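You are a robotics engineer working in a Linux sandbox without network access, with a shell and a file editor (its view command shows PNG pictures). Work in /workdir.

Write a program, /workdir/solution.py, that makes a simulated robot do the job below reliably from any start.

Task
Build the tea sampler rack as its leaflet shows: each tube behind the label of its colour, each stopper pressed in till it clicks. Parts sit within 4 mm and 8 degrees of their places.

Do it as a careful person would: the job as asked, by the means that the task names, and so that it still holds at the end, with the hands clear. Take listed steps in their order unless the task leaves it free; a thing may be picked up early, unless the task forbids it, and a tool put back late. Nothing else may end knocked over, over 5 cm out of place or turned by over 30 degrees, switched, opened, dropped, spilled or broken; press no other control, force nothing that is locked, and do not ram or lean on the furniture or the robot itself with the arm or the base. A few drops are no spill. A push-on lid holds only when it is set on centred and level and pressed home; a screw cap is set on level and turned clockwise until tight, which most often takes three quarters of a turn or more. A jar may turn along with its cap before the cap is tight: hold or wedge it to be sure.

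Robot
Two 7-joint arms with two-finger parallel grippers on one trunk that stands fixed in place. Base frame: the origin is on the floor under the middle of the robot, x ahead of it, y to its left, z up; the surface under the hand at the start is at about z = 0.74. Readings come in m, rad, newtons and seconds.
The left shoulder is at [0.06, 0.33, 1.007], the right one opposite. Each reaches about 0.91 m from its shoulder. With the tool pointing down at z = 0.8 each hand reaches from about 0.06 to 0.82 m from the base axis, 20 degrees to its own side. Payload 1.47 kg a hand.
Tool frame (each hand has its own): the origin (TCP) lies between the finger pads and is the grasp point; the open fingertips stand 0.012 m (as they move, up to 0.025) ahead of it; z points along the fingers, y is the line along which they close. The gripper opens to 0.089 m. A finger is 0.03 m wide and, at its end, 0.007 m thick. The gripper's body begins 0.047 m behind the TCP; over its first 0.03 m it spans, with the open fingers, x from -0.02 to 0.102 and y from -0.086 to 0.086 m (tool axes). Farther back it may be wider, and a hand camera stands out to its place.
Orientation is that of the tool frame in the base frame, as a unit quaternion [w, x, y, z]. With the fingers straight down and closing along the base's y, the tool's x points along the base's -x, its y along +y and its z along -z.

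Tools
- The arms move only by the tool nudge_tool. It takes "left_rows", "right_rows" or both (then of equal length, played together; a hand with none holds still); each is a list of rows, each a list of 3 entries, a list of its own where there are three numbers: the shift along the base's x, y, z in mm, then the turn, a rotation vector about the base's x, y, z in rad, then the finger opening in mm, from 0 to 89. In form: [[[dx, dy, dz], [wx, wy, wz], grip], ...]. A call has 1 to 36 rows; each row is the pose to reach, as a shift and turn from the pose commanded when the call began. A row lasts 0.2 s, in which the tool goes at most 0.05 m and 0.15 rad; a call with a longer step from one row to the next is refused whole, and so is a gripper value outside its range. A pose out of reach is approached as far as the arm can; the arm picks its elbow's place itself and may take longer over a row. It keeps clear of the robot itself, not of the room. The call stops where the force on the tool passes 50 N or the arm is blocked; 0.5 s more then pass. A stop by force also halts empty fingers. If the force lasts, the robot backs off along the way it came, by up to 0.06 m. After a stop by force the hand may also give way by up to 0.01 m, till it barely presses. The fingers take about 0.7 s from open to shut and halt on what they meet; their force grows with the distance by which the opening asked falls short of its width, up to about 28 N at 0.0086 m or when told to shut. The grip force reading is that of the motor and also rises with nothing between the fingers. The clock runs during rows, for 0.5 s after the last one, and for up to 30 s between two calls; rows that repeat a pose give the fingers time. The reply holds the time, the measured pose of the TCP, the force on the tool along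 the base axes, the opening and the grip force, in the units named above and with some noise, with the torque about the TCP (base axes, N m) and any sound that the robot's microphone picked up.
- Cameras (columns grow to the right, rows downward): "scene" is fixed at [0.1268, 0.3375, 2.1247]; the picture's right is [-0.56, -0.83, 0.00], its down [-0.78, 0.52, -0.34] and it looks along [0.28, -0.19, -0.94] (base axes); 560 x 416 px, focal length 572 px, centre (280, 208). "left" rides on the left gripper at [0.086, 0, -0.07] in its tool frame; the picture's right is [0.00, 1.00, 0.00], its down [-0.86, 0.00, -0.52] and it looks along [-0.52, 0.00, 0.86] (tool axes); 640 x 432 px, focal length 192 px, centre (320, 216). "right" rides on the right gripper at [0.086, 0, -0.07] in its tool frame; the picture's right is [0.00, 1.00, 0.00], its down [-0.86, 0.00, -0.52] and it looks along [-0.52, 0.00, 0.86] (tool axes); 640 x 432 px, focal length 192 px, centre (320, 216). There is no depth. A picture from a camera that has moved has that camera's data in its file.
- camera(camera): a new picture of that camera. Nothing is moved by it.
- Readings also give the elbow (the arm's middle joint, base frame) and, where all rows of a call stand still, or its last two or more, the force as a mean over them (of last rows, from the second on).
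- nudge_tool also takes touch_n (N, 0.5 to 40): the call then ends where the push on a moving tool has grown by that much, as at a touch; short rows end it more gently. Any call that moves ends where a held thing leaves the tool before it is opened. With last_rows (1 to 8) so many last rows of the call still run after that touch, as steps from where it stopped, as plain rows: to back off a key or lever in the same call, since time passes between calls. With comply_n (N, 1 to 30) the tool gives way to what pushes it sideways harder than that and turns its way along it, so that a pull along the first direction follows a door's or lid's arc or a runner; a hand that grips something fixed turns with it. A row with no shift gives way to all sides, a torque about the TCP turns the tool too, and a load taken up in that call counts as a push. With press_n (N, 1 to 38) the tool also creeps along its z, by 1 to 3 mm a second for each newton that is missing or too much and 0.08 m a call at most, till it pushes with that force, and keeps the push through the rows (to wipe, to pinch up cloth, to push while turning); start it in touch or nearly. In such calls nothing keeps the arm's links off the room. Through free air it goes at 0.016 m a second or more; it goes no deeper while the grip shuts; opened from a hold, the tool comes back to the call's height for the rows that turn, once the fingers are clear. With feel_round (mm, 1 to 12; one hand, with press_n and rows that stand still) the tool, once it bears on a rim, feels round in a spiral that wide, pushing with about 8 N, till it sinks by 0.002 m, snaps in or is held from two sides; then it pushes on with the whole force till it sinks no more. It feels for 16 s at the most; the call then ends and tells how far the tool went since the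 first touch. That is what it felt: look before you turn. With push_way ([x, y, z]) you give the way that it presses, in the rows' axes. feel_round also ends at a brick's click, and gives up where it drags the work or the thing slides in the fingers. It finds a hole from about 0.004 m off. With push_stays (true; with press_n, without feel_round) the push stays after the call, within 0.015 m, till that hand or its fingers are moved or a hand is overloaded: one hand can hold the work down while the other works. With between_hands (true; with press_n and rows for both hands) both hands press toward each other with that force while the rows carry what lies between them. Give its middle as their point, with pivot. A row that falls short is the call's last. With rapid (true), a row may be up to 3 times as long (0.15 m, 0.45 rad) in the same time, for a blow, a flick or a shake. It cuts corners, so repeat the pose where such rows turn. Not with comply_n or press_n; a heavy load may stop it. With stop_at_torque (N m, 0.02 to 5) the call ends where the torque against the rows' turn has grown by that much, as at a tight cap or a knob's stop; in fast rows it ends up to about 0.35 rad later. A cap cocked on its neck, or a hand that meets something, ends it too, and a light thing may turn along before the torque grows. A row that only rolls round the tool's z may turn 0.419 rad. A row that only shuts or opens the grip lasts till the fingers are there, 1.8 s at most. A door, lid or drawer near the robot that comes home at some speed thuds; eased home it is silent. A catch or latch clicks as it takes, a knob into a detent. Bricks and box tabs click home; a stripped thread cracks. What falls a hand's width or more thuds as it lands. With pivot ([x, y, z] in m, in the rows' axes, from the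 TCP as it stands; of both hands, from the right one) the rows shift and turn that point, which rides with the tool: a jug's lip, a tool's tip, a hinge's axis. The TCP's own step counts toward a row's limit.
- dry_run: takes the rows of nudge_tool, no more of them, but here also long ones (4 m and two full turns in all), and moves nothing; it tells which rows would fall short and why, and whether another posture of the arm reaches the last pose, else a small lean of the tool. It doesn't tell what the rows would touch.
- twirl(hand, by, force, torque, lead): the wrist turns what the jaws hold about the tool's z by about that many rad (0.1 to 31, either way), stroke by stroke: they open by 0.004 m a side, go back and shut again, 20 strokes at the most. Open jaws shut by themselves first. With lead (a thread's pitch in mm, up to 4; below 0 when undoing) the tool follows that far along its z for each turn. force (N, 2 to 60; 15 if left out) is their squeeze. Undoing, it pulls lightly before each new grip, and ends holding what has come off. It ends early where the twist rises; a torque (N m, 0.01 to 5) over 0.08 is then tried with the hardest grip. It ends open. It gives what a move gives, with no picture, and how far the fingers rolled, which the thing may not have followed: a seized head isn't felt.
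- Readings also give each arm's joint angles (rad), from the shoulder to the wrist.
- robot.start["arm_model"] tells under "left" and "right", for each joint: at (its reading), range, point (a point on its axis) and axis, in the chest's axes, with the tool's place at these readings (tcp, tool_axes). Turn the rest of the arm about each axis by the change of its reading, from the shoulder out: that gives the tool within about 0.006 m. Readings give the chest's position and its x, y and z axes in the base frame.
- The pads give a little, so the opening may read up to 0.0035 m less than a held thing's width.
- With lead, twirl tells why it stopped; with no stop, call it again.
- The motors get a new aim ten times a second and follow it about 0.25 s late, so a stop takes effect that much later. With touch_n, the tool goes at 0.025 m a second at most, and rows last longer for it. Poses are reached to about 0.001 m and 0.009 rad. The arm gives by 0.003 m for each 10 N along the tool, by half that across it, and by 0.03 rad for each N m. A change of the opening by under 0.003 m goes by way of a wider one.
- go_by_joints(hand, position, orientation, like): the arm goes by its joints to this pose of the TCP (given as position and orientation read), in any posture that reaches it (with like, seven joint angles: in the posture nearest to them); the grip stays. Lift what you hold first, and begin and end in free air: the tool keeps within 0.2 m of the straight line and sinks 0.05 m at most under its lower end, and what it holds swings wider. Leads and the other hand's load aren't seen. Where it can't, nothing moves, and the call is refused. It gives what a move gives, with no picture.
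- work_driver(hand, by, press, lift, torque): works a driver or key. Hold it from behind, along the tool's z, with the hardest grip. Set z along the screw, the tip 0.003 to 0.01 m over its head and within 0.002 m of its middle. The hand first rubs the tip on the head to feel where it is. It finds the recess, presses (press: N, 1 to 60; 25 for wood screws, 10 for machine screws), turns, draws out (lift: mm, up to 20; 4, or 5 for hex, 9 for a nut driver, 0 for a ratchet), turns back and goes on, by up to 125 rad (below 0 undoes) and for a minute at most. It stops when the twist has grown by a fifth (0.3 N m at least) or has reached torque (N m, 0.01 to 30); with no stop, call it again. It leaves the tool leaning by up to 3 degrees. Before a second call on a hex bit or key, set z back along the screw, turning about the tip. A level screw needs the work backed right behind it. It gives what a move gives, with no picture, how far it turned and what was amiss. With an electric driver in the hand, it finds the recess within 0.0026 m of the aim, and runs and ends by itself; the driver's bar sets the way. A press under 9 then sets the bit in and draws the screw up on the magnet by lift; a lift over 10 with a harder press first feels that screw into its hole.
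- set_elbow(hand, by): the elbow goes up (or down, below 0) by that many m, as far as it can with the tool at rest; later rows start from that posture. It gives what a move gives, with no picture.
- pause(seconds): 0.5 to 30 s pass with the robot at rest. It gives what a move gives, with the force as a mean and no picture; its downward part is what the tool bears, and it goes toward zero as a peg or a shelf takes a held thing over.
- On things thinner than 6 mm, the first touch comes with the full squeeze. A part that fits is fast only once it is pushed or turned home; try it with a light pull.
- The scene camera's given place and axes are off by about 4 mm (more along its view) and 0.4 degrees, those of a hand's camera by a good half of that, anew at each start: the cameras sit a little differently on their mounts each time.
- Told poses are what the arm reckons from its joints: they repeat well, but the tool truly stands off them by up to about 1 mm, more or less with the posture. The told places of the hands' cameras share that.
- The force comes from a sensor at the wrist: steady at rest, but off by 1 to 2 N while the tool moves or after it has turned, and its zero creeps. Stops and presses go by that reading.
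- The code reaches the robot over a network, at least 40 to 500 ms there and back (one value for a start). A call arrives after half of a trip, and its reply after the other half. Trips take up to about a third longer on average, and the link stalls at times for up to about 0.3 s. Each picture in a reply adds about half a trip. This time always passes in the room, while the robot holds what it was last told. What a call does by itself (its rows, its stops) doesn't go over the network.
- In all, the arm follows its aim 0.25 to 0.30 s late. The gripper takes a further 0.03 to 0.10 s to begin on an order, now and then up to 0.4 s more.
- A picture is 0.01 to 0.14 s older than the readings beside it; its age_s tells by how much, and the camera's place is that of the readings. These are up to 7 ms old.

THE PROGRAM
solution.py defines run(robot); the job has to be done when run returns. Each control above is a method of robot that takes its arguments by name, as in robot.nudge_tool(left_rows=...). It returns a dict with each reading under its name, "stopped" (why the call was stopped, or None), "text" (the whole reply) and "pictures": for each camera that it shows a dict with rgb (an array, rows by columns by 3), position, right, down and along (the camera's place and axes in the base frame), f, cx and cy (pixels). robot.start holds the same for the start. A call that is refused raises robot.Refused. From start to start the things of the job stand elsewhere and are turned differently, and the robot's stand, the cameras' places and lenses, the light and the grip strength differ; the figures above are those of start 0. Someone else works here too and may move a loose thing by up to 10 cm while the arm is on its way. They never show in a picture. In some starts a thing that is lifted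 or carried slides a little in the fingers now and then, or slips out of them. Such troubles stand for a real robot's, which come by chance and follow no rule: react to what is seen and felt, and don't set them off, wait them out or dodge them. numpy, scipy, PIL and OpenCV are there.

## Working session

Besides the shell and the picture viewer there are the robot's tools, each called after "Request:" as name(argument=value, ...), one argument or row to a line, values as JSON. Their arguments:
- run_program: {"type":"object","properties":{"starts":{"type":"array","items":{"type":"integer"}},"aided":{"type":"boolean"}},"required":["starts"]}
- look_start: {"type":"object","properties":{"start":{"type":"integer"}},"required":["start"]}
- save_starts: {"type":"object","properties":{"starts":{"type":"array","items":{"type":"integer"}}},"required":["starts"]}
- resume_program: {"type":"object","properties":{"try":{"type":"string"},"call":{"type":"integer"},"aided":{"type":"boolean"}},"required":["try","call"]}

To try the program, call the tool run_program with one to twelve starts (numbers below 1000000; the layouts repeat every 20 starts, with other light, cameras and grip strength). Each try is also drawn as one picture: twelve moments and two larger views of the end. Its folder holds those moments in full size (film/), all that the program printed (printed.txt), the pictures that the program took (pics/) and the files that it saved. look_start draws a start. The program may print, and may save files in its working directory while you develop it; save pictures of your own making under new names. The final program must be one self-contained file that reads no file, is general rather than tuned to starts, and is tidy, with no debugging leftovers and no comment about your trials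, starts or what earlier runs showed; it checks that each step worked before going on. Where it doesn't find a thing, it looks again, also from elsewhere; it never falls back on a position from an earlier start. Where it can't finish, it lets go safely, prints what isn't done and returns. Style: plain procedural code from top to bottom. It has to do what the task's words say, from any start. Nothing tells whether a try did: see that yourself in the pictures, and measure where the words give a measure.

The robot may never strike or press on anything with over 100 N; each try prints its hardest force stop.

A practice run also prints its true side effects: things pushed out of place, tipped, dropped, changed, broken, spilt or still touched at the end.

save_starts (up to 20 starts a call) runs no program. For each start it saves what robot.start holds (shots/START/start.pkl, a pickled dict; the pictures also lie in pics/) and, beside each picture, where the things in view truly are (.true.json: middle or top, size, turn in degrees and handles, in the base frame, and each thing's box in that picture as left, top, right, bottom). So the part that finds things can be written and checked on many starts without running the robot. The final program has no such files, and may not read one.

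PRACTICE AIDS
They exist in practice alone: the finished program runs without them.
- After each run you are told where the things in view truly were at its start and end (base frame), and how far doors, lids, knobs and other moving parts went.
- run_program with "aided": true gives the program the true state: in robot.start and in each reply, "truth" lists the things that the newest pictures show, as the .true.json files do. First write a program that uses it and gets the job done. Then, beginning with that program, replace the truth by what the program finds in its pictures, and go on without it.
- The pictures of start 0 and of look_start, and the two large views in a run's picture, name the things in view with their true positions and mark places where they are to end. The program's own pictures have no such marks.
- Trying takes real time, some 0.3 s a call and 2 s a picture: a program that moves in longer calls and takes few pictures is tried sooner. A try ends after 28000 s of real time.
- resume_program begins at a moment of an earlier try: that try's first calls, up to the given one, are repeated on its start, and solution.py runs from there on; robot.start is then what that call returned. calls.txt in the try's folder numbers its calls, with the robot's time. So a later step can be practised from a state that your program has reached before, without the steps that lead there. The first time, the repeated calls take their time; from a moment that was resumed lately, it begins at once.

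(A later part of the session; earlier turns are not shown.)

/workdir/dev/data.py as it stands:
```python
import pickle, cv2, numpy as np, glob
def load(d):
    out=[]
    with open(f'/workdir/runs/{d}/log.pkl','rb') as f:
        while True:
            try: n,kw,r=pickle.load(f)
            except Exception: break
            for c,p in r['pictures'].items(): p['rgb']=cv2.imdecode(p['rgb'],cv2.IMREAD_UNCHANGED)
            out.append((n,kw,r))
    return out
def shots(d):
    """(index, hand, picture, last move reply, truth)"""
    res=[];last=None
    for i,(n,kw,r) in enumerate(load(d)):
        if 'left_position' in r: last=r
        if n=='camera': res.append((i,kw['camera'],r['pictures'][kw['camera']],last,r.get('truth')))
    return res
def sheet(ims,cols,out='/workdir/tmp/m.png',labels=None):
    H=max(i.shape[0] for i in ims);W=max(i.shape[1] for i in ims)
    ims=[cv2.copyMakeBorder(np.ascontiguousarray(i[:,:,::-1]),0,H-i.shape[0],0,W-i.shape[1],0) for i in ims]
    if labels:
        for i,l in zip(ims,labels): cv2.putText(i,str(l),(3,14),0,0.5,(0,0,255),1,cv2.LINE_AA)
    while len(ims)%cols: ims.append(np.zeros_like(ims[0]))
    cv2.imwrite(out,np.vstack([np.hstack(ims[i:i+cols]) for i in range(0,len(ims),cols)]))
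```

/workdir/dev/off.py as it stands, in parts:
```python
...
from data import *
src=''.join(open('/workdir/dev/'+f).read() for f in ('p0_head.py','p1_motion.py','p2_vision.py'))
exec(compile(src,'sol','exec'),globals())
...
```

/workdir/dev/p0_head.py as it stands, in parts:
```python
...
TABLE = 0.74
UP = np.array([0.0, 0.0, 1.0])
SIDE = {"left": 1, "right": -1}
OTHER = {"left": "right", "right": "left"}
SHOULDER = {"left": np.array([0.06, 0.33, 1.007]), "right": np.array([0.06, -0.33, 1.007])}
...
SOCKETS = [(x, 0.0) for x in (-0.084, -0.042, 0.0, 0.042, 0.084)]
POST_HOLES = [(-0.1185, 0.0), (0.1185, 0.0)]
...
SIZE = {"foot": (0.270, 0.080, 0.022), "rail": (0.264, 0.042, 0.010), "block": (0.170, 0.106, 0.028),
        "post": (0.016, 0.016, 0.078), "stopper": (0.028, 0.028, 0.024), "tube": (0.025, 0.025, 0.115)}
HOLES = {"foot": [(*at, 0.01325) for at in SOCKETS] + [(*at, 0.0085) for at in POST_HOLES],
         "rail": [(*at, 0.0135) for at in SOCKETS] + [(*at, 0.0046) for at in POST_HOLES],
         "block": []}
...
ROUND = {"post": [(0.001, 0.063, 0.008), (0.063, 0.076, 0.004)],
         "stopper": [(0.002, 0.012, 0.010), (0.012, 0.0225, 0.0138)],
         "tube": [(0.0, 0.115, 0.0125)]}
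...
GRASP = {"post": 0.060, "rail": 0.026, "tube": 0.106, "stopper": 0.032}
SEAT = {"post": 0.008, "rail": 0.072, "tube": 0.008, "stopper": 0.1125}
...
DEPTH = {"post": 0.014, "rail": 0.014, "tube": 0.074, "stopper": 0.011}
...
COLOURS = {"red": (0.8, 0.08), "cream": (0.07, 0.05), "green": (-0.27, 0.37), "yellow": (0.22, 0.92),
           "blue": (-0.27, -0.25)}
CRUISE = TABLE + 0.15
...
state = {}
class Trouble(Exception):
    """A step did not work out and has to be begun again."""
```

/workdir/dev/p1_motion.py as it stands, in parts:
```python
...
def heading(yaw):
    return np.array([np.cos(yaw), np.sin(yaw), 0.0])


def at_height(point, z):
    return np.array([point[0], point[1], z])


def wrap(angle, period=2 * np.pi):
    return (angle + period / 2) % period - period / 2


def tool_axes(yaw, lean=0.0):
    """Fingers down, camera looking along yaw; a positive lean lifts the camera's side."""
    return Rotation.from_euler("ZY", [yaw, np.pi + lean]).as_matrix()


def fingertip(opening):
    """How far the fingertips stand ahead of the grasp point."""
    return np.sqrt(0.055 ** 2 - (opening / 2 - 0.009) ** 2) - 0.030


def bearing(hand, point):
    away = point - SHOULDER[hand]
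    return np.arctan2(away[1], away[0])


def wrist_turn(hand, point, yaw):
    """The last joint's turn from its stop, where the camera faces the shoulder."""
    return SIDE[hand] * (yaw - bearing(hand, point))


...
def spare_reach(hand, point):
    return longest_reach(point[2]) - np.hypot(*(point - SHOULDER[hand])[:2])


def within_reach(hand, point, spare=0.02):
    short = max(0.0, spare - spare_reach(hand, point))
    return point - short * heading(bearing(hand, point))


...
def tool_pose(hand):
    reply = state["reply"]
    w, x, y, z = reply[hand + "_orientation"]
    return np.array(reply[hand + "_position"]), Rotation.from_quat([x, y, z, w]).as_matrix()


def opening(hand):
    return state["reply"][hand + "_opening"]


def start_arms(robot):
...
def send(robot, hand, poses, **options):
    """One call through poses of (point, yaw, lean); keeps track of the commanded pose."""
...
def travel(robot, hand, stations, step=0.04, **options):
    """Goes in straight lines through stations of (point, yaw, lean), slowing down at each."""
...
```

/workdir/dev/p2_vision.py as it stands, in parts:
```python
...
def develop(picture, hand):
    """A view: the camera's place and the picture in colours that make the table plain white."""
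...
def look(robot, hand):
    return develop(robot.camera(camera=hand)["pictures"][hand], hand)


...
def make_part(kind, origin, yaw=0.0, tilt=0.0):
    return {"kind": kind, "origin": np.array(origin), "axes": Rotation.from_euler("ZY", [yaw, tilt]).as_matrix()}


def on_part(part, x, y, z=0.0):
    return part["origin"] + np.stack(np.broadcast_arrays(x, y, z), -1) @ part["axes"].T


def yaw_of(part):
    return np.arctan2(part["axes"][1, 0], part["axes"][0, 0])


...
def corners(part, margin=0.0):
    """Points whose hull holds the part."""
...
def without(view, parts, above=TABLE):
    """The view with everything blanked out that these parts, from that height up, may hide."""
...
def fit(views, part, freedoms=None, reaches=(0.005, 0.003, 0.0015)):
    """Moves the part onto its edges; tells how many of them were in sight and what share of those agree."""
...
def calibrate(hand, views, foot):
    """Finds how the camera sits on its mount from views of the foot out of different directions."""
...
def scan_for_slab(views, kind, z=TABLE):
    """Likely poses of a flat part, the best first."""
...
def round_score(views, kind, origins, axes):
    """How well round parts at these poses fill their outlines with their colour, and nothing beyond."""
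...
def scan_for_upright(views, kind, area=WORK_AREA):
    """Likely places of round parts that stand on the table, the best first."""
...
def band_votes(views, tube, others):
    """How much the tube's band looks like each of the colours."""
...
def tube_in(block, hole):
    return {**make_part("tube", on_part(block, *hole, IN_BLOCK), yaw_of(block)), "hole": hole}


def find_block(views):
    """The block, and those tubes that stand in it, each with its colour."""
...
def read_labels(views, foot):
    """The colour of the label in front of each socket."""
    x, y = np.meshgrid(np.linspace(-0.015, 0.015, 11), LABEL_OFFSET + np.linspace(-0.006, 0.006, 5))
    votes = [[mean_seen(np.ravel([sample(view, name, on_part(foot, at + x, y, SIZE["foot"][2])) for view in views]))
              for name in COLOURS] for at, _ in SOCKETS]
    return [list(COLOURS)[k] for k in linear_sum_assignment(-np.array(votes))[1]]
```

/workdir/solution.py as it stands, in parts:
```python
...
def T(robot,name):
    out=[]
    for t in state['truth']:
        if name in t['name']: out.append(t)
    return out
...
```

```bash
cd /workdir/dev; cat > p3_plan.py <<'EOF'


# ---------------------------------------------------------------- what stands where

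def seat_of(kind, slot):
    return make_part(kind, on_part(state["foot"], *slot, SEAT[kind]), yaw_of(state["foot"]))


def rack_parts():
    return [state["foot"]] + [seat_of(kind, slot) for kind, slot in state["built"]]


def all_but(part):
    return rack_parts() + [other for other in state["loose"] if other is not part]


def held_parts(hand):
    """What this hand holds, in the base frame: a list of one part or none."""
    if state["held"] is None or state["held"]["hand"] != hand:
        return []
    point, axes = tool_pose(hand)
    return [{**state["held"], "origin": point + axes @ state["held"]["origin"], "axes": axes @ state["held"]["axes"]}]


# ---------------------------------------------------------------- keeping clear of things

def hand_points(width):
    """Points on the hand's hull, in the tool frame."""
    half, tip = width / 2, fingertip(width)
    finger = [(half, tip), (half + 0.007, tip), (half + 0.009, tip - 0.02), (half + 0.014, tip - 0.04),
              (half + 0.028, -0.035), (half + 0.042, -0.05)]
    points = [(x, side * y, z) for y, z in finger for x in (-0.015, 0.0, 0.015) for side in (1, -1)]
    points += [(x, y, -0.047) for x in np.linspace(-0.036, 0.036, 5) for y in np.linspace(-0.045, 0.045, 6)]
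    points += [(x, y, z) for x in (0.055, 0.08, 0.105) for y in (-0.015, 0.015) for z in (-0.06, -0.095)]
    points += [0.056 * heading(angle) + z * UP for angle in np.arange(12) * np.pi / 6 for z in (-0.09, -0.16, -0.23)]
    return np.array(points)


def distance_to(part, points):
    size = np.array(SIZE[part["kind"]])
    local = abs((points - on_part(part, 0, 0, size[2] / 2)) @ part["axes"])
    if part["kind"] in ROUND:
        local, size = np.stack([np.hypot(local[..., 0], local[..., 1]), local[..., 2]], -1), size[1:]
    gaps = local - size / 2
    return np.linalg.norm(np.maximum(gaps, 0), axis=-1) + np.minimum(gaps.max(-1), 0)


def distance_to_leaflet(points):
    """The leaflet stands somewhere behind the parts and leans back."""
    face = state["back"] + 0.25 * (points[..., 2] - TABLE)
    return np.maximum(face - points[..., 0], points[..., 2] - TABLE - 0.27)


def hull_at(hand, pose, width=None):
    """Points on the hand and on what it holds, at a pose of (point, yaw, lean)."""
    points = hand_points(state["aim"][hand]["grip"] if width is None else width)
    if held_parts(hand):
        points = np.vstack([hand_points(SIZE[state["held"]["kind"]][1]), corners(state["held"])])
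    return pose[0] + points @ tool_axes(*pose[1:]).T


def room_at(pose, width, parts):
    """The gap between the hand at this pose and the parts, the leaflet or the robot's shoulders."""
    points = pose[0] + hand_points(width) @ tool_axes(*pose[1:]).T
    gaps = [distance_to(part, points) for part in parts] + [distance_to_leaflet(points)]
    gaps += [np.hypot(*(points - shoulder).T[:2]) - 0.1 for shoulder in SHOULDER.values()]
    return np.min(gaps)


def strain(hand, pose):
    """How awkward this pose is for the arm; above 10 where it is out of reach."""
    point, yaw, lean = pose
    upright = point - 0.247 * (tool_axes(yaw, lean)[:, 2] + UP)
    spare, turn = spare_reach(hand, upright), wrist_turn(hand, upright, yaw)
    cost = 0.04 * (turn - 1.5) ** 2 + max(0, 0.9 - turn) + 4 * max(0, 0.1 - spare)
    cost += 4 * max(0, 0.28 - np.hypot(*(upright - SHOULDER[hand])[:2]))
    cost += sum(np.linalg.norm(point - p) < 0.12 and abs(yaw - y) < 0.5 for h, p, y in state["awkward"] if h == hand)
    return cost + (0 if spare > 0.004 and 0.25 < turn < 5.9 else 10 + abs(spare))


def best_pose(hand, poses, width, parts, rise):
    """Of these poses the one that leaves the most room and is easy to reach, also from above; and its cost."""
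    costs = []
    for pose in poses:
        cost = max(strain(hand, pose), strain(hand, (pose[0] + rise * UP, *pose[1:])))
        costs.append(cost + 100 * max(0, 0.015 - room_at(pose, width, parts)) if cost < 10 else cost + 10)
    return poses[int(np.argmin(costs))], min(costs)


def yaws_along(yaw, step):
    return yaw + step * np.arange(-round(2.6 * np.pi / step), round(2.6 * np.pi / step))


def lift_elbow(robot, hand):
    joints = state["reply"][hand + "_joint angles"]
    if abs(joints[2]) > 0.6:
        before = tool_pose(hand)[0]  #D
        state["reply"] = robot.set_elbow(hand=hand, by=0.15)
        note("elbow", hand, joints, "->", state["reply"][hand + "_joint angles"], np.round(1000 * (tool_pose(hand)[0] - before), 1))  #D


def check_move(hand, reply):
    """Raises Trouble unless the hand is where it was sent, with its load."""
    aim = state["aim"][hand]
    if held_parts(hand) and opening(hand) < SIZE[state["held"]["kind"]][1] - 0.005:
        kind, state["held"] = state["held"]["kind"], None
        raise Trouble(f"the {kind} slipped out of the fingers")
    if reply["stopped"]:
        raise Trouble(f"the {hand} hand was stopped: {reply['stopped']}")
    point, axes = tool_pose(hand)
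    if np.linalg.norm(point - aim["point"]) > 0.006 or np.linalg.norm(axes - aim["axes"]) > 0.06:
        state["awkward"].append((hand, aim["point"], aim["yaw"]))
        aim.update(point=point, axes=axes)
        raise Trouble(f"the {hand} hand fell short of its goal")


def go_over(robot, hand, point, yaw, lean=0.0):
    """Goes to a pose by way of a height that clears every part, swinging round away from the leaflet."""
    aim = state["aim"][hand]
    start, goal = (aim["point"], aim["yaw"], aim["lean"]), (point, yaw, lean)
    if np.hypot(*(point - start[0])[:2]) < 0.015 and abs(yaw - start[1]) + abs(lean - start[2]) < 0.15:
        return check_move(hand, travel(robot, hand, [goal]))
    shares = np.linspace(0, 1, 25)
    below = max(-hull_at(hand, (np.zeros(3), 0.0, start[2] + s * (lean - start[2])))[:, 2].min() for s in shares)
    ends = [(at_height(p, max(p[2], CRUISE + below)), y, l) for p, y, l in (start, goal)]
    for pull in np.arange(0, 0.2, 0.02):
        farthest = max(p[0] for p, _, _ in ends) - pull
        first, last = [(within_reach(hand, np.minimum(p, [farthest, np.inf, np.inf]), 0.008), y, l) for p, y, l in ends]
        gaps = [distance_to_leaflet(hull_at(hand, [a + s * (b - a) for a, b in zip(first, last)])).min() for s in shares]
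        if min(gaps) > 0.01:
            break
    stations = [(within_reach(hand, ends[0][0], 0.008), *start[1:]), first, last, (within_reach(hand, ends[1][0], 0.008), yaw, lean)]
    stations = [b for a, b in zip([start] + stations, stations) if np.linalg.norm(a[0] - b[0]) + abs(a[1] - b[1]) + abs(a[2] - b[2]) > 0.004]
    check_move(hand, travel(robot, hand, stations + [goal], step=0.03 if held_parts(hand) else 0.04))


def park(robot, hand):
    point = np.array([0.36, SIDE[hand] * 0.42, 1.06])
    if np.linalg.norm(state["aim"][hand]["point"] - point) > 0.01:
        go_over(robot, hand, point, bearing(hand, point) + SIDE[hand] * 0.9)
        lift_elbow(robot, hand)


def set_grip(robot, hand, width):
    aim = state["aim"][hand]
    aim["grip"] = width
    send(robot, hand, [(aim["point"], aim["yaw"], aim["lean"])])
EOF
cat > p4_task.py <<'EOF'


# ---------------------------------------------------------------- looking the table over

def look_past_load(robot, hand):
    return without(look(robot, hand), held_parts(hand))


def overview(robot):
    """Views of the whole table from both hands; each time from somewhat different places."""
    shift = 0.04 * (0, 1, -1)[state["overviews"] % 3]
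    state["overviews"] += 1
    views = []
    for hand in sorted(SIDE, key=lambda h: SIDE[h] * state["aim"][h]["point"][1]):
        park(robot, OTHER[hand])
        for x, y in ((0.52 + shift / 2, 0.16 + shift), (0.37 + shift, 0.27 - shift)):
            go_over(robot, hand, np.array([x, SIDE[hand] * y, 1.06]), SIDE[hand] * 0.3)
            views.append(look_past_load(robot, hand))
    return views


def best_fit(views, guesses):
    fits = [fit(views, guess) for guess in guesses]
    fits = [part for part in fits if part["agree"] > 0.4]
    return max(fits, key=lambda part: part["agree"] + 2 * part.get("score", 0), default=None)


def fit_rack(views):
    """Corrects the rack's place from its uppermost flat part; False if it is not about where it was."""
    guide = [part for part in rack_parts() if part["kind"] in HOLES][-1]
    top = guide["origin"][2] + SIZE[guide["kind"]][2]
    found = fit([without(view, rack_parts(), top) for view in views], guide)
    note("rack", guide["kind"], np.round(1000 * (found["origin"] - guide["origin"])[:2], 1), "%.2f deg" % np.degrees(wrap(yaw_of(found) - yaw_of(guide))), "agree %.2f of %d" % (found["agree"], found["sought"]))  #D
    if found["agree"] > 0.55:
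        state["foot"] = make_part("foot", at_height(found["origin"], TABLE), yaw_of(found))
    return found["agree"] > 0.55


def survey(robot):
    """Finds the rack and all loose parts."""
    views = overview(robot)
    if state["foot"] is None or not fit_rack(views):
        state["foot"] = best_fit(views, scan_for_slab(views, "foot")) or state["foot"]
    if state["foot"] is None:
        raise Trouble("the rack's foot is not to be seen")
    state["labels"] = state["labels"] or read_labels(views, state["foot"])
    taken = [kind for kind, _ in state["built"]] + ([state["held"]["kind"]] if state["held"] else [])
    views = [without(view, rack_parts()) for view in views]
    block, tubes = find_block(views)
    loose = [block] + tubes if block else []
    views = [without(view, loose) for view in views]
    rail = None if "rail" in taken else best_fit(views, scan_for_slab(views, "rail"))
    if rail:
        loose.append(rail)
        views = [without(view, [rail]) for view in views]
    for kind, count in (("stopper", len(SOCKETS)), ("post", len(POST_HOLES))):
        found = [part for part in scan_for_upright(views, kind) if part["score"] > 0.4]
        loose += [fit(views, part) for part in found[:count - taken.count(kind)]]
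    state["loose"] = loose
    if state["overviews"] == 1 or not state["built"]:
        state["back"] = max(corners(part)[:, 0].max() for part in all_but(None)) + 0.01
        state["table spots"] += [at_height(part["origin"], TABLE) for part in all_but(None)]
    note("survey", state["labels"], [(p["kind"][:4], p.get("colour", ""), np.round(p["origin"][:2], 3).tolist(), round(float(p.get("score", p.get("vote", 0))), 2)) for p in loose])  #D


def make_ready(robot, hand):
    """Gets the other arm out of the way and, the first time, calibrates this hand's camera on the foot."""
    park(robot, OTHER[hand])
    if hand not in state["calibrated"]:
        views = []
        for turn, z, along in ((0.7, 0.92, 0.04), (1.6, 1.0, 0.0), (2.7, 0.92, -0.04)):
            point = within_reach(hand, at_height(on_part(state["foot"], along, 0), z), 0.04)
            yaw = bearing(hand, point) + SIDE[hand] * turn
            while room_at((point, yaw, 0.0), 0.089, []) < 0.01 and point[2] < 1.05:
                point = within_reach(hand, point + 0.02 * UP, 0.04)
            go_over(robot, hand, point, yaw)
            views.append(without(look_past_load(robot, hand), rack_parts()[1:]))
        foot = fit(views, state["foot"])
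        if foot["agree"] < 0.2:
            raise Trouble("the rack's foot is not where it was")
        state["foot"] = calibrate(hand, views, foot)
        state["calibrated"].add(hand)
        note("calibrated", hand, np.round(1000 * state["correction"][hand], 1), "agree %.2f" % fit(views, state["foot"])["agree"])  #D


# ---------------------------------------------------------------- picking up

def grasp_poses(part):
    step = np.pi if part["kind"] in ("rail", "tube") else np.pi / 12
    point = on_part(part, 0, 0, GRASP[part["kind"]])
    return [(point, yaw, 0.0) for yaw in yaws_along(yaw_of(part), step)]


def jaw_gap(kind):
    return SIZE[kind][1] + 0.02


def hover_height(kind):
    """How far the hand rises from a grasp till its fingertips are well over the part."""
    return SIZE[kind][2] - GRASP[kind] + (0.085 if kind == "rail" else 0.05)


def plan_grasp(hand, part):
    return best_pose(hand, grasp_poses(part), jaw_gap(part["kind"]), all_but(part), hover_height(part["kind"]))


def refit_tube(view, tube):
    """Places the tubes by the block that they stand in, and makes sure of this one's colour."""
    block = next(part for part in state["loose"] if part["kind"] == "block")
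    tubes = [part for part in state["loose"] if "hole" in part]
    found = fit([without(view, tubes, TABLE + SIZE["block"][2])], block)
    note("block", np.round(1000 * (found["origin"] - block["origin"])[:2], 1), "agree %.2f of %d" % (found["agree"], found["sought"]))  #D
    if found["agree"] < 0.7:
        found, tubes = find_block([without(view, rack_parts())])
        if found is None or found["agree"] < 0.7:
            return False
    block.update(found)
    tubes = [part for part in state["loose"] if "hole" in part]
    for other in tubes:
        other.update(tube_in(block, other["hole"]))
    votes = band_votes([view], tube, tubes)
    note("votes", tube["colour"], np.round(votes, 2))  #D
    return votes[list(COLOURS).index(tube["colour"])] > max(0.1, 0.7 * votes.max())


def refit(view, part):
    """Corrects a loose part's place from a close view, searching round about if it was moved."""
    kind = part["kind"]
    if kind == "tube":
        return refit_tube(view, part)
    view = without(view, [other for other in all_but(part) if other["kind"] in (kind, "foot", "block", "tube")])
    for search in (False, True):
        if not search:
            guesses = [part]
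        elif kind == "rail":
            guesses = scan_for_slab([view], kind)
        else:
            guesses = scan_for_upright([view], kind, (part["origin"] - 0.13, part["origin"] + 0.13))
        for guess in guesses:
            found = fit([view], guess)
            note(kind, "search" if search else "", np.round(1000 * (found["origin"] - part["origin"])[:2], 1), "agree %.2f of %d" % (found["agree"], found["sought"]), "" if kind == "rail" else "score %.2f" % round_score([view], kind, found["origin"], UP))  #D
            if found["agree"] > 0.75 if kind == "rail" else round_score([view], kind, found["origin"], UP) > 0.4:
                part.update(found)
                return True
    return False


def pick_up(robot, hand, part):
    kind = part["kind"]
    rise = hover_height(kind) * UP
    make_ready(robot, hand)
    state["aim"][hand]["grip"] = jaw_gap(kind)
    for _ in range(4):
        (point, yaw, lean), cost = plan_grasp(hand, part)
        if cost > 10:
            raise Trouble(f"the {kind} is out of the {hand} hand's reach")
        go_over(robot, hand, point + rise, yaw, lean)
        if not refit(look(robot, hand), part):
            raise Trouble(f"the {kind} is not where it was")
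        pose = min(grasp_poses(part), key=lambda pose: abs(pose[1] - yaw) + abs(pose[2] - lean))
        if np.linalg.norm(pose[0] - point) < 0.008 and abs(pose[1] - yaw) < 0.1:
            break
    else:
        raise Trouble(f"the {kind} is seen in a new place each time")
    note("pick", kind, hand, "turn %.2f cost %.2f room %.3f" % (wrist_turn(hand, point, yaw), cost, room_at(pose, jaw_gap(kind), all_but(part))), state["reply"][hand + "_joint angles"])  #D
    lift_elbow(robot, hand)
    check_move(hand, travel(robot, hand, [(pose[0] + 0.7 * rise, *pose[1:]), pose], step=0.005, touch_n=5))
    if not refit(look(robot, hand), part) or np.linalg.norm(grasp_poses(part)[0][0] - pose[0]) > 0.006:
        raise Trouble(f"the {kind} is not between the fingers")
    set_grip(robot, hand, 0.0)
    note("opening", opening(hand))  #D
    if abs(opening(hand) - SIZE[kind][1]) > 0.004:
        raise Trouble(f"the fingers did not close on the {kind}")
    point, axes = tool_pose(hand)
    up = part["axes"][:, 2] @ axes
    state["held"] = {**make_part(kind, (part["origin"] - point) @ axes * [1, 0, 1], 0.0, np.arctan2(up[0], up[2])),
                     "hand": hand, "colour": part.get("colour")}
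    state["loose"] = [other for other in state["loose"] if other is not part]
    check_move(hand, travel(robot, hand, [(pose[0] + 0.04 * UP, *pose[1:])], step=0.015))


# ---------------------------------------------------------------- setting down and fitting in

def holding_pose(origin, yaw):
    """The hand's pose that sets the held part upright with its origin here."""
    up = state["held"]["axes"][:, 2]
    lean = np.arctan2(up[0], -up[2])
    return origin - tool_axes(yaw, lean) @ state["held"]["origin"], yaw, lean


def place_yaws(target):
    return yaws_along(yaw_of(target), np.pi / 12 if target["kind"] == "post" else np.pi)


def place_cost(hand, target):
    poses = [(on_part(target, 0, 0, GRASP[target["kind"]]), yaw, 0.0) for yaw in place_yaws(target)]
    return best_pose(hand, poses, jaw_gap(target["kind"]), all_but(None), DEPTH[target["kind"]] + 0.04)[1]


def plan_place(hand, target):
    poses = [holding_pose(target["origin"], yaw) for yaw in place_yaws(target)]
    return best_pose(hand, poses, jaw_gap(target["kind"]), all_but(None), DEPTH[target["kind"]] + 0.04)


def lower(robot, hand, origin, yaw, force):
    """Lowers the held part toward this place till it meets something; tells how far above it stopped."""
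    point, yaw, lean = holding_pose(origin, yaw)
    aim = state["aim"][hand]
    sag = aim["point"] + aim["axes"] @ state["held"]["origin"] - held_parts(hand)[0]["origin"]
    reply = travel(robot, hand, [(point + sag * [1, 1, 0], yaw, lean)], step=0.0025, touch_n=force)
    state["clicked"] |= "snap" in str(reply.get("heard"))
    note("lower", np.round(1000 * (held_parts(hand)[0]["origin"] - origin), 1), "sag", np.round(1000 * sag[:2], 1), reply[hand + "_force"], bool(reply["stopped"]), reply.get("heard"))  #D
    return held_parts(hand)[0]["origin"][2] - origin[2]


def feel_in(robot, hand, force):
    aim = state["aim"][hand]
    reply = send(robot, hand, [(aim["point"], aim["yaw"], aim["lean"])] * 3, press_n=force, feel_round=4, push_way=[0, 0, -1])
    state["clicked"] |= "snap" in str(reply.get("heard"))
    note("feel", reply["stopped"], reply.get("heard"))  #D


def let_go(robot, hand):
    kind, state["held"] = state["held"]["kind"], None
    set_grip(robot, hand, SIZE[kind][1] + 0.014)
    aim = state["aim"][hand]
    check_move(hand, travel(robot, hand, [(aim["point"] + hover_height(kind) * UP, aim["yaw"], aim["lean"])], step=0.02))


def fit_in(robot, slot):
    hand, kind = state["held"]["hand"], state["held"]["kind"]
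    park(robot, OTHER[hand])
    (_, yaw, _), cost = plan_place(hand, seat_of(kind, slot))
    for _ in range(4):
        aimed = seat_of(kind, slot)
        go_over(robot, hand, *holding_pose(aimed["origin"] + (DEPTH[kind] + 0.015) * UP, yaw))
        view = look(robot, hand)
        truth_note(hand)  #D
        if not fit_rack([without(view, held_parts(hand))]):
            raise Trouble("the rack is not where it was")
        seat = seat_of(kind, slot)
        yaw += wrap(yaw_of(seat) - yaw_of(aimed))
        if np.linalg.norm(seat["origin"] - aimed["origin"]) < 0.005:
            break
    note("place", kind, hand, "turn %.2f cost %.2f" % (wrist_turn(hand, seat["origin"], yaw), cost), state["reply"][hand + "_joint angles"])  #D
    state["clicked"] = False
    lower(robot, hand, seat["origin"] + (DEPTH[kind] + 0.004) * UP, yaw, 4)
    force = 12 if kind == "stopper" else 4
    if lower(robot, hand, seat["origin"] - 0.002 * UP, yaw, force) > 0.004 and not state["clicked"]:
        feel_in(robot, hand, 12)
    short = held_parts(hand)[0]["origin"][2] - seat["origin"][2]
    if short > 0.003 or (kind == "stopper" and not state["clicked"]):
        raise Trouble(f"the {kind} does not go in")
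    state["built"].append((kind, slot))
    let_go(robot, hand)
    look(robot, hand)  #D
    truth_note(hand, seat)  #D


def free_spot(part):
    """A free place on the table, amid those where parts have stood, that both hands reach."""
    stood = np.array(state["table spots"])
    spots = np.concatenate([(stood[:, None] + share * (stood - stood[:, None])).reshape(-1, 3) for share in (0.25, 0.5)])
    length = SIZE[part["kind"]][0]
    body = spots[:, None] + np.linspace(-length / 2, length / 2, 7)[:, None] * heading(yaw_of(part)) + 0.01 * UP
    room = np.min([distance_to(other, body) for other in all_but(None)] + [distance_to_leaflet(body)], axis=(0, 2))
    spare = np.array([min(spare_reach(hand, spot + 0.2 * UP) for hand in SIDE) for spot in spots])
    return spots[np.argmax(np.minimum(room, 0.07) + 2 * np.minimum(spare, 0.03) - 0.02 * np.linalg.norm(spots - part["origin"], axis=1))]


def set_down(robot):
    """Stands the held part on the table and returns it as a loose part."""
    hand = state["held"]["hand"]
    part = held_parts(hand)[0]
    target = make_part(part["kind"], free_spot(part), yaw_of(part))
    (_, yaw, _), _ = plan_place(hand, target)
    go_over(robot, hand, *holding_pose(target["origin"] + 0.015 * UP, yaw))
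    lower(robot, hand, target["origin"] - 0.002 * UP, yaw, 3)
    target["colour"] = part["colour"]
    state["loose"].append(target)
    let_go(robot, hand)
    return target


# ---------------------------------------------------------------- the job

def fetch(robot, kind, slot, colour):
    """Picks up a part for this slot with a hand that reaches the slot, passing it across the table if need be."""
    parts = [part for part in state["loose"] if part["kind"] == kind and part.get("colour") == colour]
    if not parts:
        raise Trouble(f"no loose {kind} is to be seen")
    placing = {hand: place_cost(hand, seat_of(kind, slot)) + 0.3 * (hand != state["last hand"]) for hand in SIDE}
    choices = [(plan_grasp(hand, part)[1] + min(placing[hand], 5 + placing[OTHER[hand]]), hand, part) for hand in SIDE for part in parts]
    _, hand, part = min(choices, key=lambda choice: choice[0])
    pick_up(robot, hand, part)
    if placing[hand] > 5 + placing[OTHER[hand]]:
        part = set_down(robot)
        hand = OTHER[hand]
        pick_up(robot, hand, part)
    state["last hand"] = hand


def back_off(robot):
    """After a mishap: frees the fingers, or keeps hold of the load, and rises straight up."""
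    for hand, aim in state["aim"].items():
        if not held_parts(hand) and opening(hand) < 0.035:
            set_grip(robot, hand, opening(hand) + 0.014)
        rise = CRUISE - hull_at(hand, (aim["point"], aim["yaw"], aim["lean"]))[:, 2].min()
        if rise > 0:
            travel(robot, hand, [(aim["point"] + rise * UP, aim["yaw"], aim["lean"])], step=0.015)


def build_in(robot, kind, slot):
    for attempt in range(3):
        try:
            if attempt or state["foot"] is None:
                survey(robot)
            if state["held"] is None:
                fetch(robot, kind, slot, state["labels"][SOCKETS.index(slot)] if kind == "tube" else None)
            fit_in(robot, slot)
            return True
        except Trouble as trouble:
            print(f"Trouble: {trouble}.")
            back_off(robot)
            for hand in SIDE:  #D
                if state["aim"][hand]["point"][2] < 1.05: look(robot, hand); truth_note(hand, None, True)  #D
    return False


def run(robot):
    state.update({"correction": {hand: np.zeros(6) for hand in SIDE}, "calibrated": set(), "white": {}, "overviews": 0,
                  "foot": None, "labels": None, "built": [], "loose": [], "held": None, "back": 0.55,
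                  "table spots": [], "awkward": [], "last hand": None, "clicked": False})
    start_arms(robot)
    steps = [("post", slot) for slot in POST_HOLES] + [("rail", (0.0, 0.0))]
    steps += [(kind, slot) for kind in ("tube", "stopper") for slot in SOCKETS]
    for index, (kind, slot) in enumerate(steps):
        note("==", kind, slot, "t=%.0f" % state["reply"]["t"])  #D
        if not build_in(robot, kind, slot):
            print("Not done:", ", ".join(kind for kind, _ in steps[index:]))
            break
    for hand in SIDE:
        park(robot, hand)
EOF
cat > log.py <<'EOF'


# ---- DEV HARNESS ----
import pickle as _pickle, time as _time, builtins as _b
_notes = []
_dev = {}
def note(*a):
    if 'nf' not in _dev: _dev['nf'] = open('notes.txt', 'w')
    _b.print('[%d]' % _dev.get('n', 0), *a, file=_dev['nf'], flush=True)
def print(*a):
    note('PRINT', *a); _b.print('[%d]' % _dev.get('n', 0), ' '.join(map(str, a))[:110])
def truth_note(hand, seat=None, everything=False):
    tr = _dev.get('truth')
    if not tr: return
    if everything:
        note('TRUTH', [(t['name'][-7:], t['centre'], t['tilt']) for t in tr if t.get('tilt')]); return
    p = seat or held_parts(hand)[0]
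    c = on_part(p, 0, 0, SIZE[p['kind']][2] / 2)
    ts = [t for t in tr if t['name'].endswith(p['kind'])]
    if not ts: return
    t = min(ts, key=lambda t: np.linalg.norm(c - t['centre']))
    e = 1000 * (np.array(t['centre']) - c)
    note('TRUTH', 'seat' if seat else 'held', p['kind'], np.round(e if seat else e @ tool_pose(hand)[1], 1), 'tilt', t['tilt'])
class _Logged:
    def __init__(self, robot):
        self._r = robot; self.start = robot.start; self.Refused = robot.Refused
        self.f = open('log.pkl', 'wb'); _dev['n'] = 0
        self._dump('start', {}, robot.start)
    def _dump(self, name, kw, r):
        r = dict(r); r['pictures'] = {c: {**p, 'rgb': cv2.imencode('.png', p['rgb'])[1]} for c, p in r.get('pictures', {}).items()}
        if name == 'camera':
            r['state'] = {k: v for k, v in state.items() if k != 'reply'}
            _dev['truth'] = r.get('truth')
        _pickle.dump((name, kw, r), self.f); self.f.flush()
    def __getattr__(self, name):
        fn = getattr(self._r, name)
        def call(**kw):
            r = fn(**kw); _dev['n'] += 1
            self._dump(name, kw, r)
            if r.get('heard') or r.get('stopped'): note('   t=%s heard=%s stopped=%s' % (r.get('t'), r.get('heard'), str(r.get('stopped'))[:100]))
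            return r
        return call
_run = run
def run(robot):
    t0 = _time.time()
    try:
        _run(_Logged(robot))
    finally:
        _b.print('built %d, t=%.0f, real %.0f s' % (len(state.get('built', [])), state['reply']['t'], _time.time() - t0))
EOF
cat > build.sh <<'EOF'
#!/bin/sh
cd /workdir/dev
if [ "$1" = final ]; then cat p0_head.py p1_motion.py p2_vision.py p3_plan.py p4_task.py | grep -v '#D$' > ../solution.py
else cat p0_head.py p1_motion.py p2_vision.py p3_plan.py p4_task.py log.py > ../solution.py; fi
python3 -m py_compile ../solution.py && (python3 -m pyflakes ../solution.py 2>/dev/null; wc -l ../solution.py)
EOF
chmod +x build.sh; ./build.sh; df -h /workdir | tail -1
```

```text
1092 ../solution.py
/dev/vda        252G  1.7G   80G   2% /
```

Request:
run_program(
  starts=[1,3],
  aided=true,
)

```text
start 1: the program ran to its end; ended at 187 s after 84 calls; force stops 0; side effects: ws rail is still touched; picture: runs/006_start1/film.png
truly, at the start (base frame, m): slate rack foot middle [0.275, 0.074, 0.751], turned 94.0 degrees; rack post middle [0.336, -0.245, 0.779], turned -96.0 degrees; rack post middle [0.272, -0.291, 0.779], turned -74.0 degrees; rack rail middle [0.447, -0.151, 0.745], turned -68.0 degrees; red sample tube middle [0.472, 0.156, 0.803], turned -71.0 degrees; cream sample tube middle [0.409, 0.165, 0.803], turned -71.0 degrees; green sample tube middle [0.452, 0.212, 0.803], turned -71.0 degrees; yellow sample tube middle [0.39, 0.222, 0.803], turned -71.0 degrees; blue sample tube middle [0.432, 0.269, 0.803], turned -71.0 degrees; tube stopper middle [0.339, -0.333, 0.752], turned -110.0 degrees; tube stopper middle [0.402, -0.353, 0.752], turned 72.0 degrees; tube stopper middle [0.319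, -0.448, 0.752], turned 97.0 degrees; tube stopper middle [0.499, -0.351, 0.752], turned -84.0 degrees; tube stopper middle [0.371, -0.473, 0.752], turned -82.0 degrees; filling block middle [0.426, 0.203, 0.754], turned -71.0 degrees; leaflet middle [0.678, 0.176, 0.873], turned -99.0 degrees
truly, at the end (base frame, m): slate rack foot middle [0.275, 0.074, 0.751], turned 94.0 degrees; rack post middle [0.285, -0.043, 0.787], turned -62.0 degrees; rack post middle [0.266, 0.192, 0.787], turned -9.0 degrees; rack rail middle [0.361, -0.421, 1.039], turned -68.0 degrees; red sample tube middle [0.472, 0.156, 0.803], turned -71.0 degrees; cream sample tube middle [0.409, 0.165, 0.803], turned -71.0 degrees; green sample tube middle [0.452, 0.212, 0.803], turned -71.0 degrees; yellow sample tube middle [0.39, 0.222, 0.803], turned -71.0 degrees; blue sample tube middle [0.432, 0.269, 0.803], turned -71.0 degrees; tube stopper middle [0.339, -0.333, 0.752], turned -110.0 degrees; tube stopper middle [0.402, -0.353, 0.752], turned 72.0 degrees; tube stopper middle [0.319, -0.448, 0.752], turned 97.0 degrees; tube stopper middle [0.499, -0.351, 0.752], turned -84.0 degrees; tube stopper middle [0.371, -0.473, 0.752], turned -82.0 degrees; filling block middle [0.426, 0.203, 0.754], turned -71.0 degrees; mini tea cake middle [0.4, 0.69, 0.75], turned -75.0 degrees
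[53] Trouble: the rack is not where it was.
[67] Trouble: the rack is not where it was.
[81] Trouble: the rack is not where it was.
[83] Not done: rail, tube, tube, tube, tube, tube, stopper, stopper, stopper, stopper, stopper
built 2, t=186, real 267 s

start 3: the program ran to its end; ended at 156 s after 83 calls; force stops 0; side effects: none; picture: runs/006_start3/film.png
truly, at the start (base frame, m): slate rack foot middle [0.387, 0.004, 0.751], turned -108.0 degrees; rack post middle [0.295, -0.212, 0.779], turned -74.0 degrees; rack post middle [0.394, -0.172, 0.779], turned -59.0 degrees; rack rail middle [0.529, -0.029, 0.745], turned -88.0 degrees; red sample tube middle [0.538, 0.246, 0.803], turned -88.0 degrees; cream sample tube middle [0.482, 0.274, 0.803], turned -88.0 degrees; green sample tube middle [0.537, 0.305, 0.803], turned -88.0 degrees; yellow sample tube middle [0.48, 0.334, 0.803], turned -88.0 degrees; blue sample tube middle [0.535, 0.365, 0.803], turned -88.0 degrees; tube stopper middle [0.399, -0.224, 0.752], turned -57.0 degrees; tube stopper middle [0.464, -0.178, 0.752], turned -69.0 degrees; tube stopper middle [0.542, -0.288, 0.752], turned -121.0 degrees; tube stopper middle [0.34, -0.299, 0.752], turned -103.0 degrees; tube stopper middle [0.402, -0.301, 0.752], turned -152.0 degrees; filling block middle [0.509, 0.305, 0.754], turned -88.0 degrees; leaflet middle [0.707, 0.221, 0.873], turned -93.0 degrees
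truly, at the end (base frame, m): slate rack foot middle [0.387, 0.004, 0.751], turned -108.0 degrees; rack post middle [0.351, -0.108, 0.787], turned -62.0 degrees; rack post middle [0.423, 0.116, 0.787], turned -32.0 degrees; rack rail middle [0.529, -0.029, 0.745], turned -88.0 degrees; red sample tube middle [0.538, 0.246, 0.803], turned -88.0 degrees; cream sample tube middle [0.482, 0.274, 0.803], turned -88.0 degrees; green sample tube middle [0.537, 0.305, 0.803], turned -88.0 degrees; yellow sample tube middle [0.48, 0.334, 0.803], turned -88.0 degrees; blue sample tube middle [0.535, 0.365, 0.803], turned -88.0 degrees; tube stopper middle [0.399, -0.224, 0.752], turned -57.0 degrees; tube stopper middle [0.464, -0.178, 0.752], turned -69.0 degrees; tube stopper middle [0.542, -0.288, 0.752], turned -121.0 degrees; tube stopper middle [0.34, -0.299, 0.752], turned -103.0 degrees; tube stopper middle [0.402, -0.301, 0.752], turned -152.0 degrees; filling block middle [0.509, 0.305, 0.754], turned -88.0 degrees
[49] Trouble: the rail is not between the fingers.
[63] Trouble: the rail is not where it was.
[80] Trouble: the rail is not between the fingers.
[82] Not done: rail, tube, tube, tube, tube, tube, stopper, stopper, stopper, stopper, stopper
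built 2, t=156, real 198 s
```

```bash
cd /workdir; wc -l dev/p*.py; grep -v survey runs/006_start1/notes.txt | cut -c1-190 | head -50; grep -v survey runs/006_start3/notes.txt | cut -c1-150 | sed -n '30,50p'
cd dev; cat >> off.py <<'EOF'
def replay(d):
    """yields (call index, view) with the program's state restored as at that picture"""
    last=None; out={}
    for i,(n,kw,r) in enumerate(load(d)):
        if 'left_position' in r: last=r
        if n=='camera': out[i]=(kw['camera'],r,last)
    return out
def restore(rec):
    import copy
    h,r,last=rec; state.clear(); state.update(copy.deepcopy(r['state'])); state['reply']=last
    v=develop(r['pictures'][h],h); v.update(hand=h,truth=r.get('truth'),raw=r['pictures'][h]['rgb'],last=last); return v
def note(*a): print(*a)
EOF
sed -i "s/('p0_head.py','p1_motion.py','p2_vision.py')/('p0_head.py','p1_motion.py','p2_vision.py','p3_plan.py','p4_task.py')/" off.py
cat > show.py <<'EOF'
from off import *
ims=[];lab=[]
for a in sys.argv[1:]:
    d,ix=a.split(':'); R=replay(d)
    for i in ix.split(','):
        i=max(k for k in R if k<=int(i)); ims.append(np.clip(R[i][1]['pictures'][R[i][0]]['rgb']*1.15,0,255).astype(np.uint8)[:370]); lab.append(f'{d}:{i}')
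sheet(ims,2,labels=lab)
EOF
python3 show.py 006_start1:49,52 006_start3:46,49
```

```text
   45 dev/p0_head.py
  108 dev/p1_motion.py
  400 dev/p2_vision.py
  147 dev/p3_plan.py
  343 dev/p4_task.py
 1043 total
[0] == post (-0.1185, 0.0) t=0
[2] elbow right [0.632, -0.766, -0.63, 2.269, -0.421, 1.536, -1.787] -> [0.202, -0.62, -0.361, 2.286, -0.209, 1.443, -2.021] [ 0.7 -0.4 -0.2]
[17] calibrated right [-0.4  2.  -1.5 -1.2  0.1 -0.1] agree 1.00
[19] post  [ 1.2 -0.9] agree 0.98 of 95 score 0.93
[19] pick post right turn 1.61 cost 0.00 room 0.028 [0.564, -0.511, -0.279, 2.808, -0.182, 0.838, -1.393]
[21] post  [ 0.3 -0.3] agree 0.78 of 101 score 0.90
[22] opening 0.0161
[25] TRUTH held post [ 0.   0.5 -0.5] tilt 0
[25] rack foot [-0.3  0.8] 0.06 deg agree 1.00 of 93
[25] place post right turn 1.61 cost 0.00 [0.899, -0.122, 0.005, 2.595, 0.003, 0.674, -1.527]
[26] lower [-0.2 -0.  -0.4] sag [-0.1  0.6] [-0.1, 0.0, -0.2] False None
[27]    t=58.1 heard=None stopped=stopped in row 5 (right hand): the force on the tool changed by as much as was asked; the commanded 
[27] lower [ 0.7  0.3 15.6] sag [0.1 0.6] [0.1, -0.3, 0.6] True None
[28]    t=62.8 heard=None stopped=stopped in row 3 (right hand): it sank and bears again, or is held from two sides; the commanded pos
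[28] feel stopped in row 3 (right hand): it sank and bears again, or is held from two sides; the commanded pose is now the measured one None
[31] TRUTH seat post [ 0.7 -0.8  0. ] tilt 0
[31] == post (0.1185, 0.0) t=66
[33] post  [ 1.4 -0.7] agree 0.93 of 95 score 0.97
[33] pick post right turn 1.50 cost 0.26 room 0.038 [0.412, -0.897, -0.255, 3.012, -0.236, 1.025, -1.456]
[35] post  [ 0.2 -0.4] agree 0.81 of 101 score 0.98
[36] opening 0.0161
[39] TRUTH held post [-0.5  0.1 -0.1] tilt 0
[39] rack foot [ 0.5 -0.9] -0.04 deg agree 0.98 of 106
[39] place post right turn 1.38 cost 0.00 [1.028, 0.463, 0.194, 1.822, -0.12, 0.867, -1.677]
[40] lower [0.2 0.3 0.1] sag [-0.   0.1] [0.2, 0.1, 0.0] False None
[41]    t=90.1 heard=None stopped=stopped in row 5 (right hand): the force on the tool changed by as much as was asked; the commanded 
[41] lower [ 0.4  0.3 15.5] sag [-0.2 -0.2] [-0.1, -0.3, -0.1] True None
[42]    t=93.5 heard=None stopped=stopped in row 3 (right hand): it sank and bears again, or is held from two sides; the commanded pos
[42] feel stopped in row 3 (right hand): it sank and bears again, or is held from two sides; the commanded pose is now the measured one None
[45] TRUTH seat post [-0.1 -1.1  0. ] tilt 0
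[45] == rail (0.0, 0.0) t=96
[47] rail  [2.4 3.7] agree 0.97 of 238 
[47] pick rail right turn 1.61 cost 0.00 room 0.023 [0.529, 0.058, -0.099, 2.393, 0.007, 0.689, -1.531]
[49] rail  [-0.   0.1] agree 0.90 of 202 
[50] opening 0.042
[53] TRUTH held rail [-1.4 -0.5  0.4] tilt 0
[53] rack foot [0. 0.] 0.00 deg agree 0.00 of 0
[53] PRINT Trouble: the rack is not where it was.
[55] TRUTH []
[64] rack foot [-2.3 -3.1] -0.16 deg agree 1.00 of 100
[67] TRUTH held rail [-1.8 -0.4 -0.5] tilt 0
[67] rack foot [0. 0.] 0.00 deg agree 0.00 of 0
[67] PRINT Trouble: the rack is not where it was.
[69] TRUTH []
[78] rack foot [0.2 0.2] 0.00 deg agree 0.67 of 180
[81] TRUTH held rail [-1.7  0.2 -1.2] tilt 0
[81] rack foot [0. 0.] 0.00 deg agree 0.00 of 0
[81] PRINT Trouble: the rack is not where it was.
[83] TRUTH []
[83] PRINT Not done: rail, tube, tube, tube, tube, tube, stopper, stopper, stopper, stopper, stopper
[47] rail  [0.2 1. ] agree 0.75 of 250 
[47] pick rail left turn 2.28 cost 2.43 room -0.009 [0.644, 0.548, 0.01, 1.679, -0.014, 0.918, -0.855]
[49] rail  [-0.4 -0.3] agree 0.60 of 203 
[49] rail search [-0.4 -0.3] agree 0.63 of 203 
[49] rail search [  0.7 -42.4] agree 0.69 of 190 
[49] rail search [-1.5 42.1] agree 0.60 of 189 
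[49] rail search [-0.5 -6.4] agree 0.35 of 208 
[49] rail search [  1.7 -84.7] agree 0.66 of 150 
[49] rail search [-2.8 84.7] agree 0.68 of 149 
[49] rail search [-1.  28.2] agree 0.34 of 208 
[49] rail search [  0.7 -52.1] agree 0.33 of 183 
[49] PRINT Trouble: the rail is not between the fingers.
[51] TRUTH []
[60] rack foot [-3.  -0.9] -0.28 deg agree 0.67 of 277
[63] rail  [2.7 0.7] agree 0.58 of 250 
[63] rail search [2.7 0.7] agree 0.58 of 250 
[63] rail search [ 1.7 43.4] agree 0.54 of 250 
[63] rail search [  3.8 -41.2] agree 0.55 of 212 
[63] rail search [2.7 0.7] agree 0.59 of 250 
[63] rail search [ 0.5 85.9] agree 0.48 of 238 
[63] rail search [2.9 2. ] agree 0.64 of 250 
```

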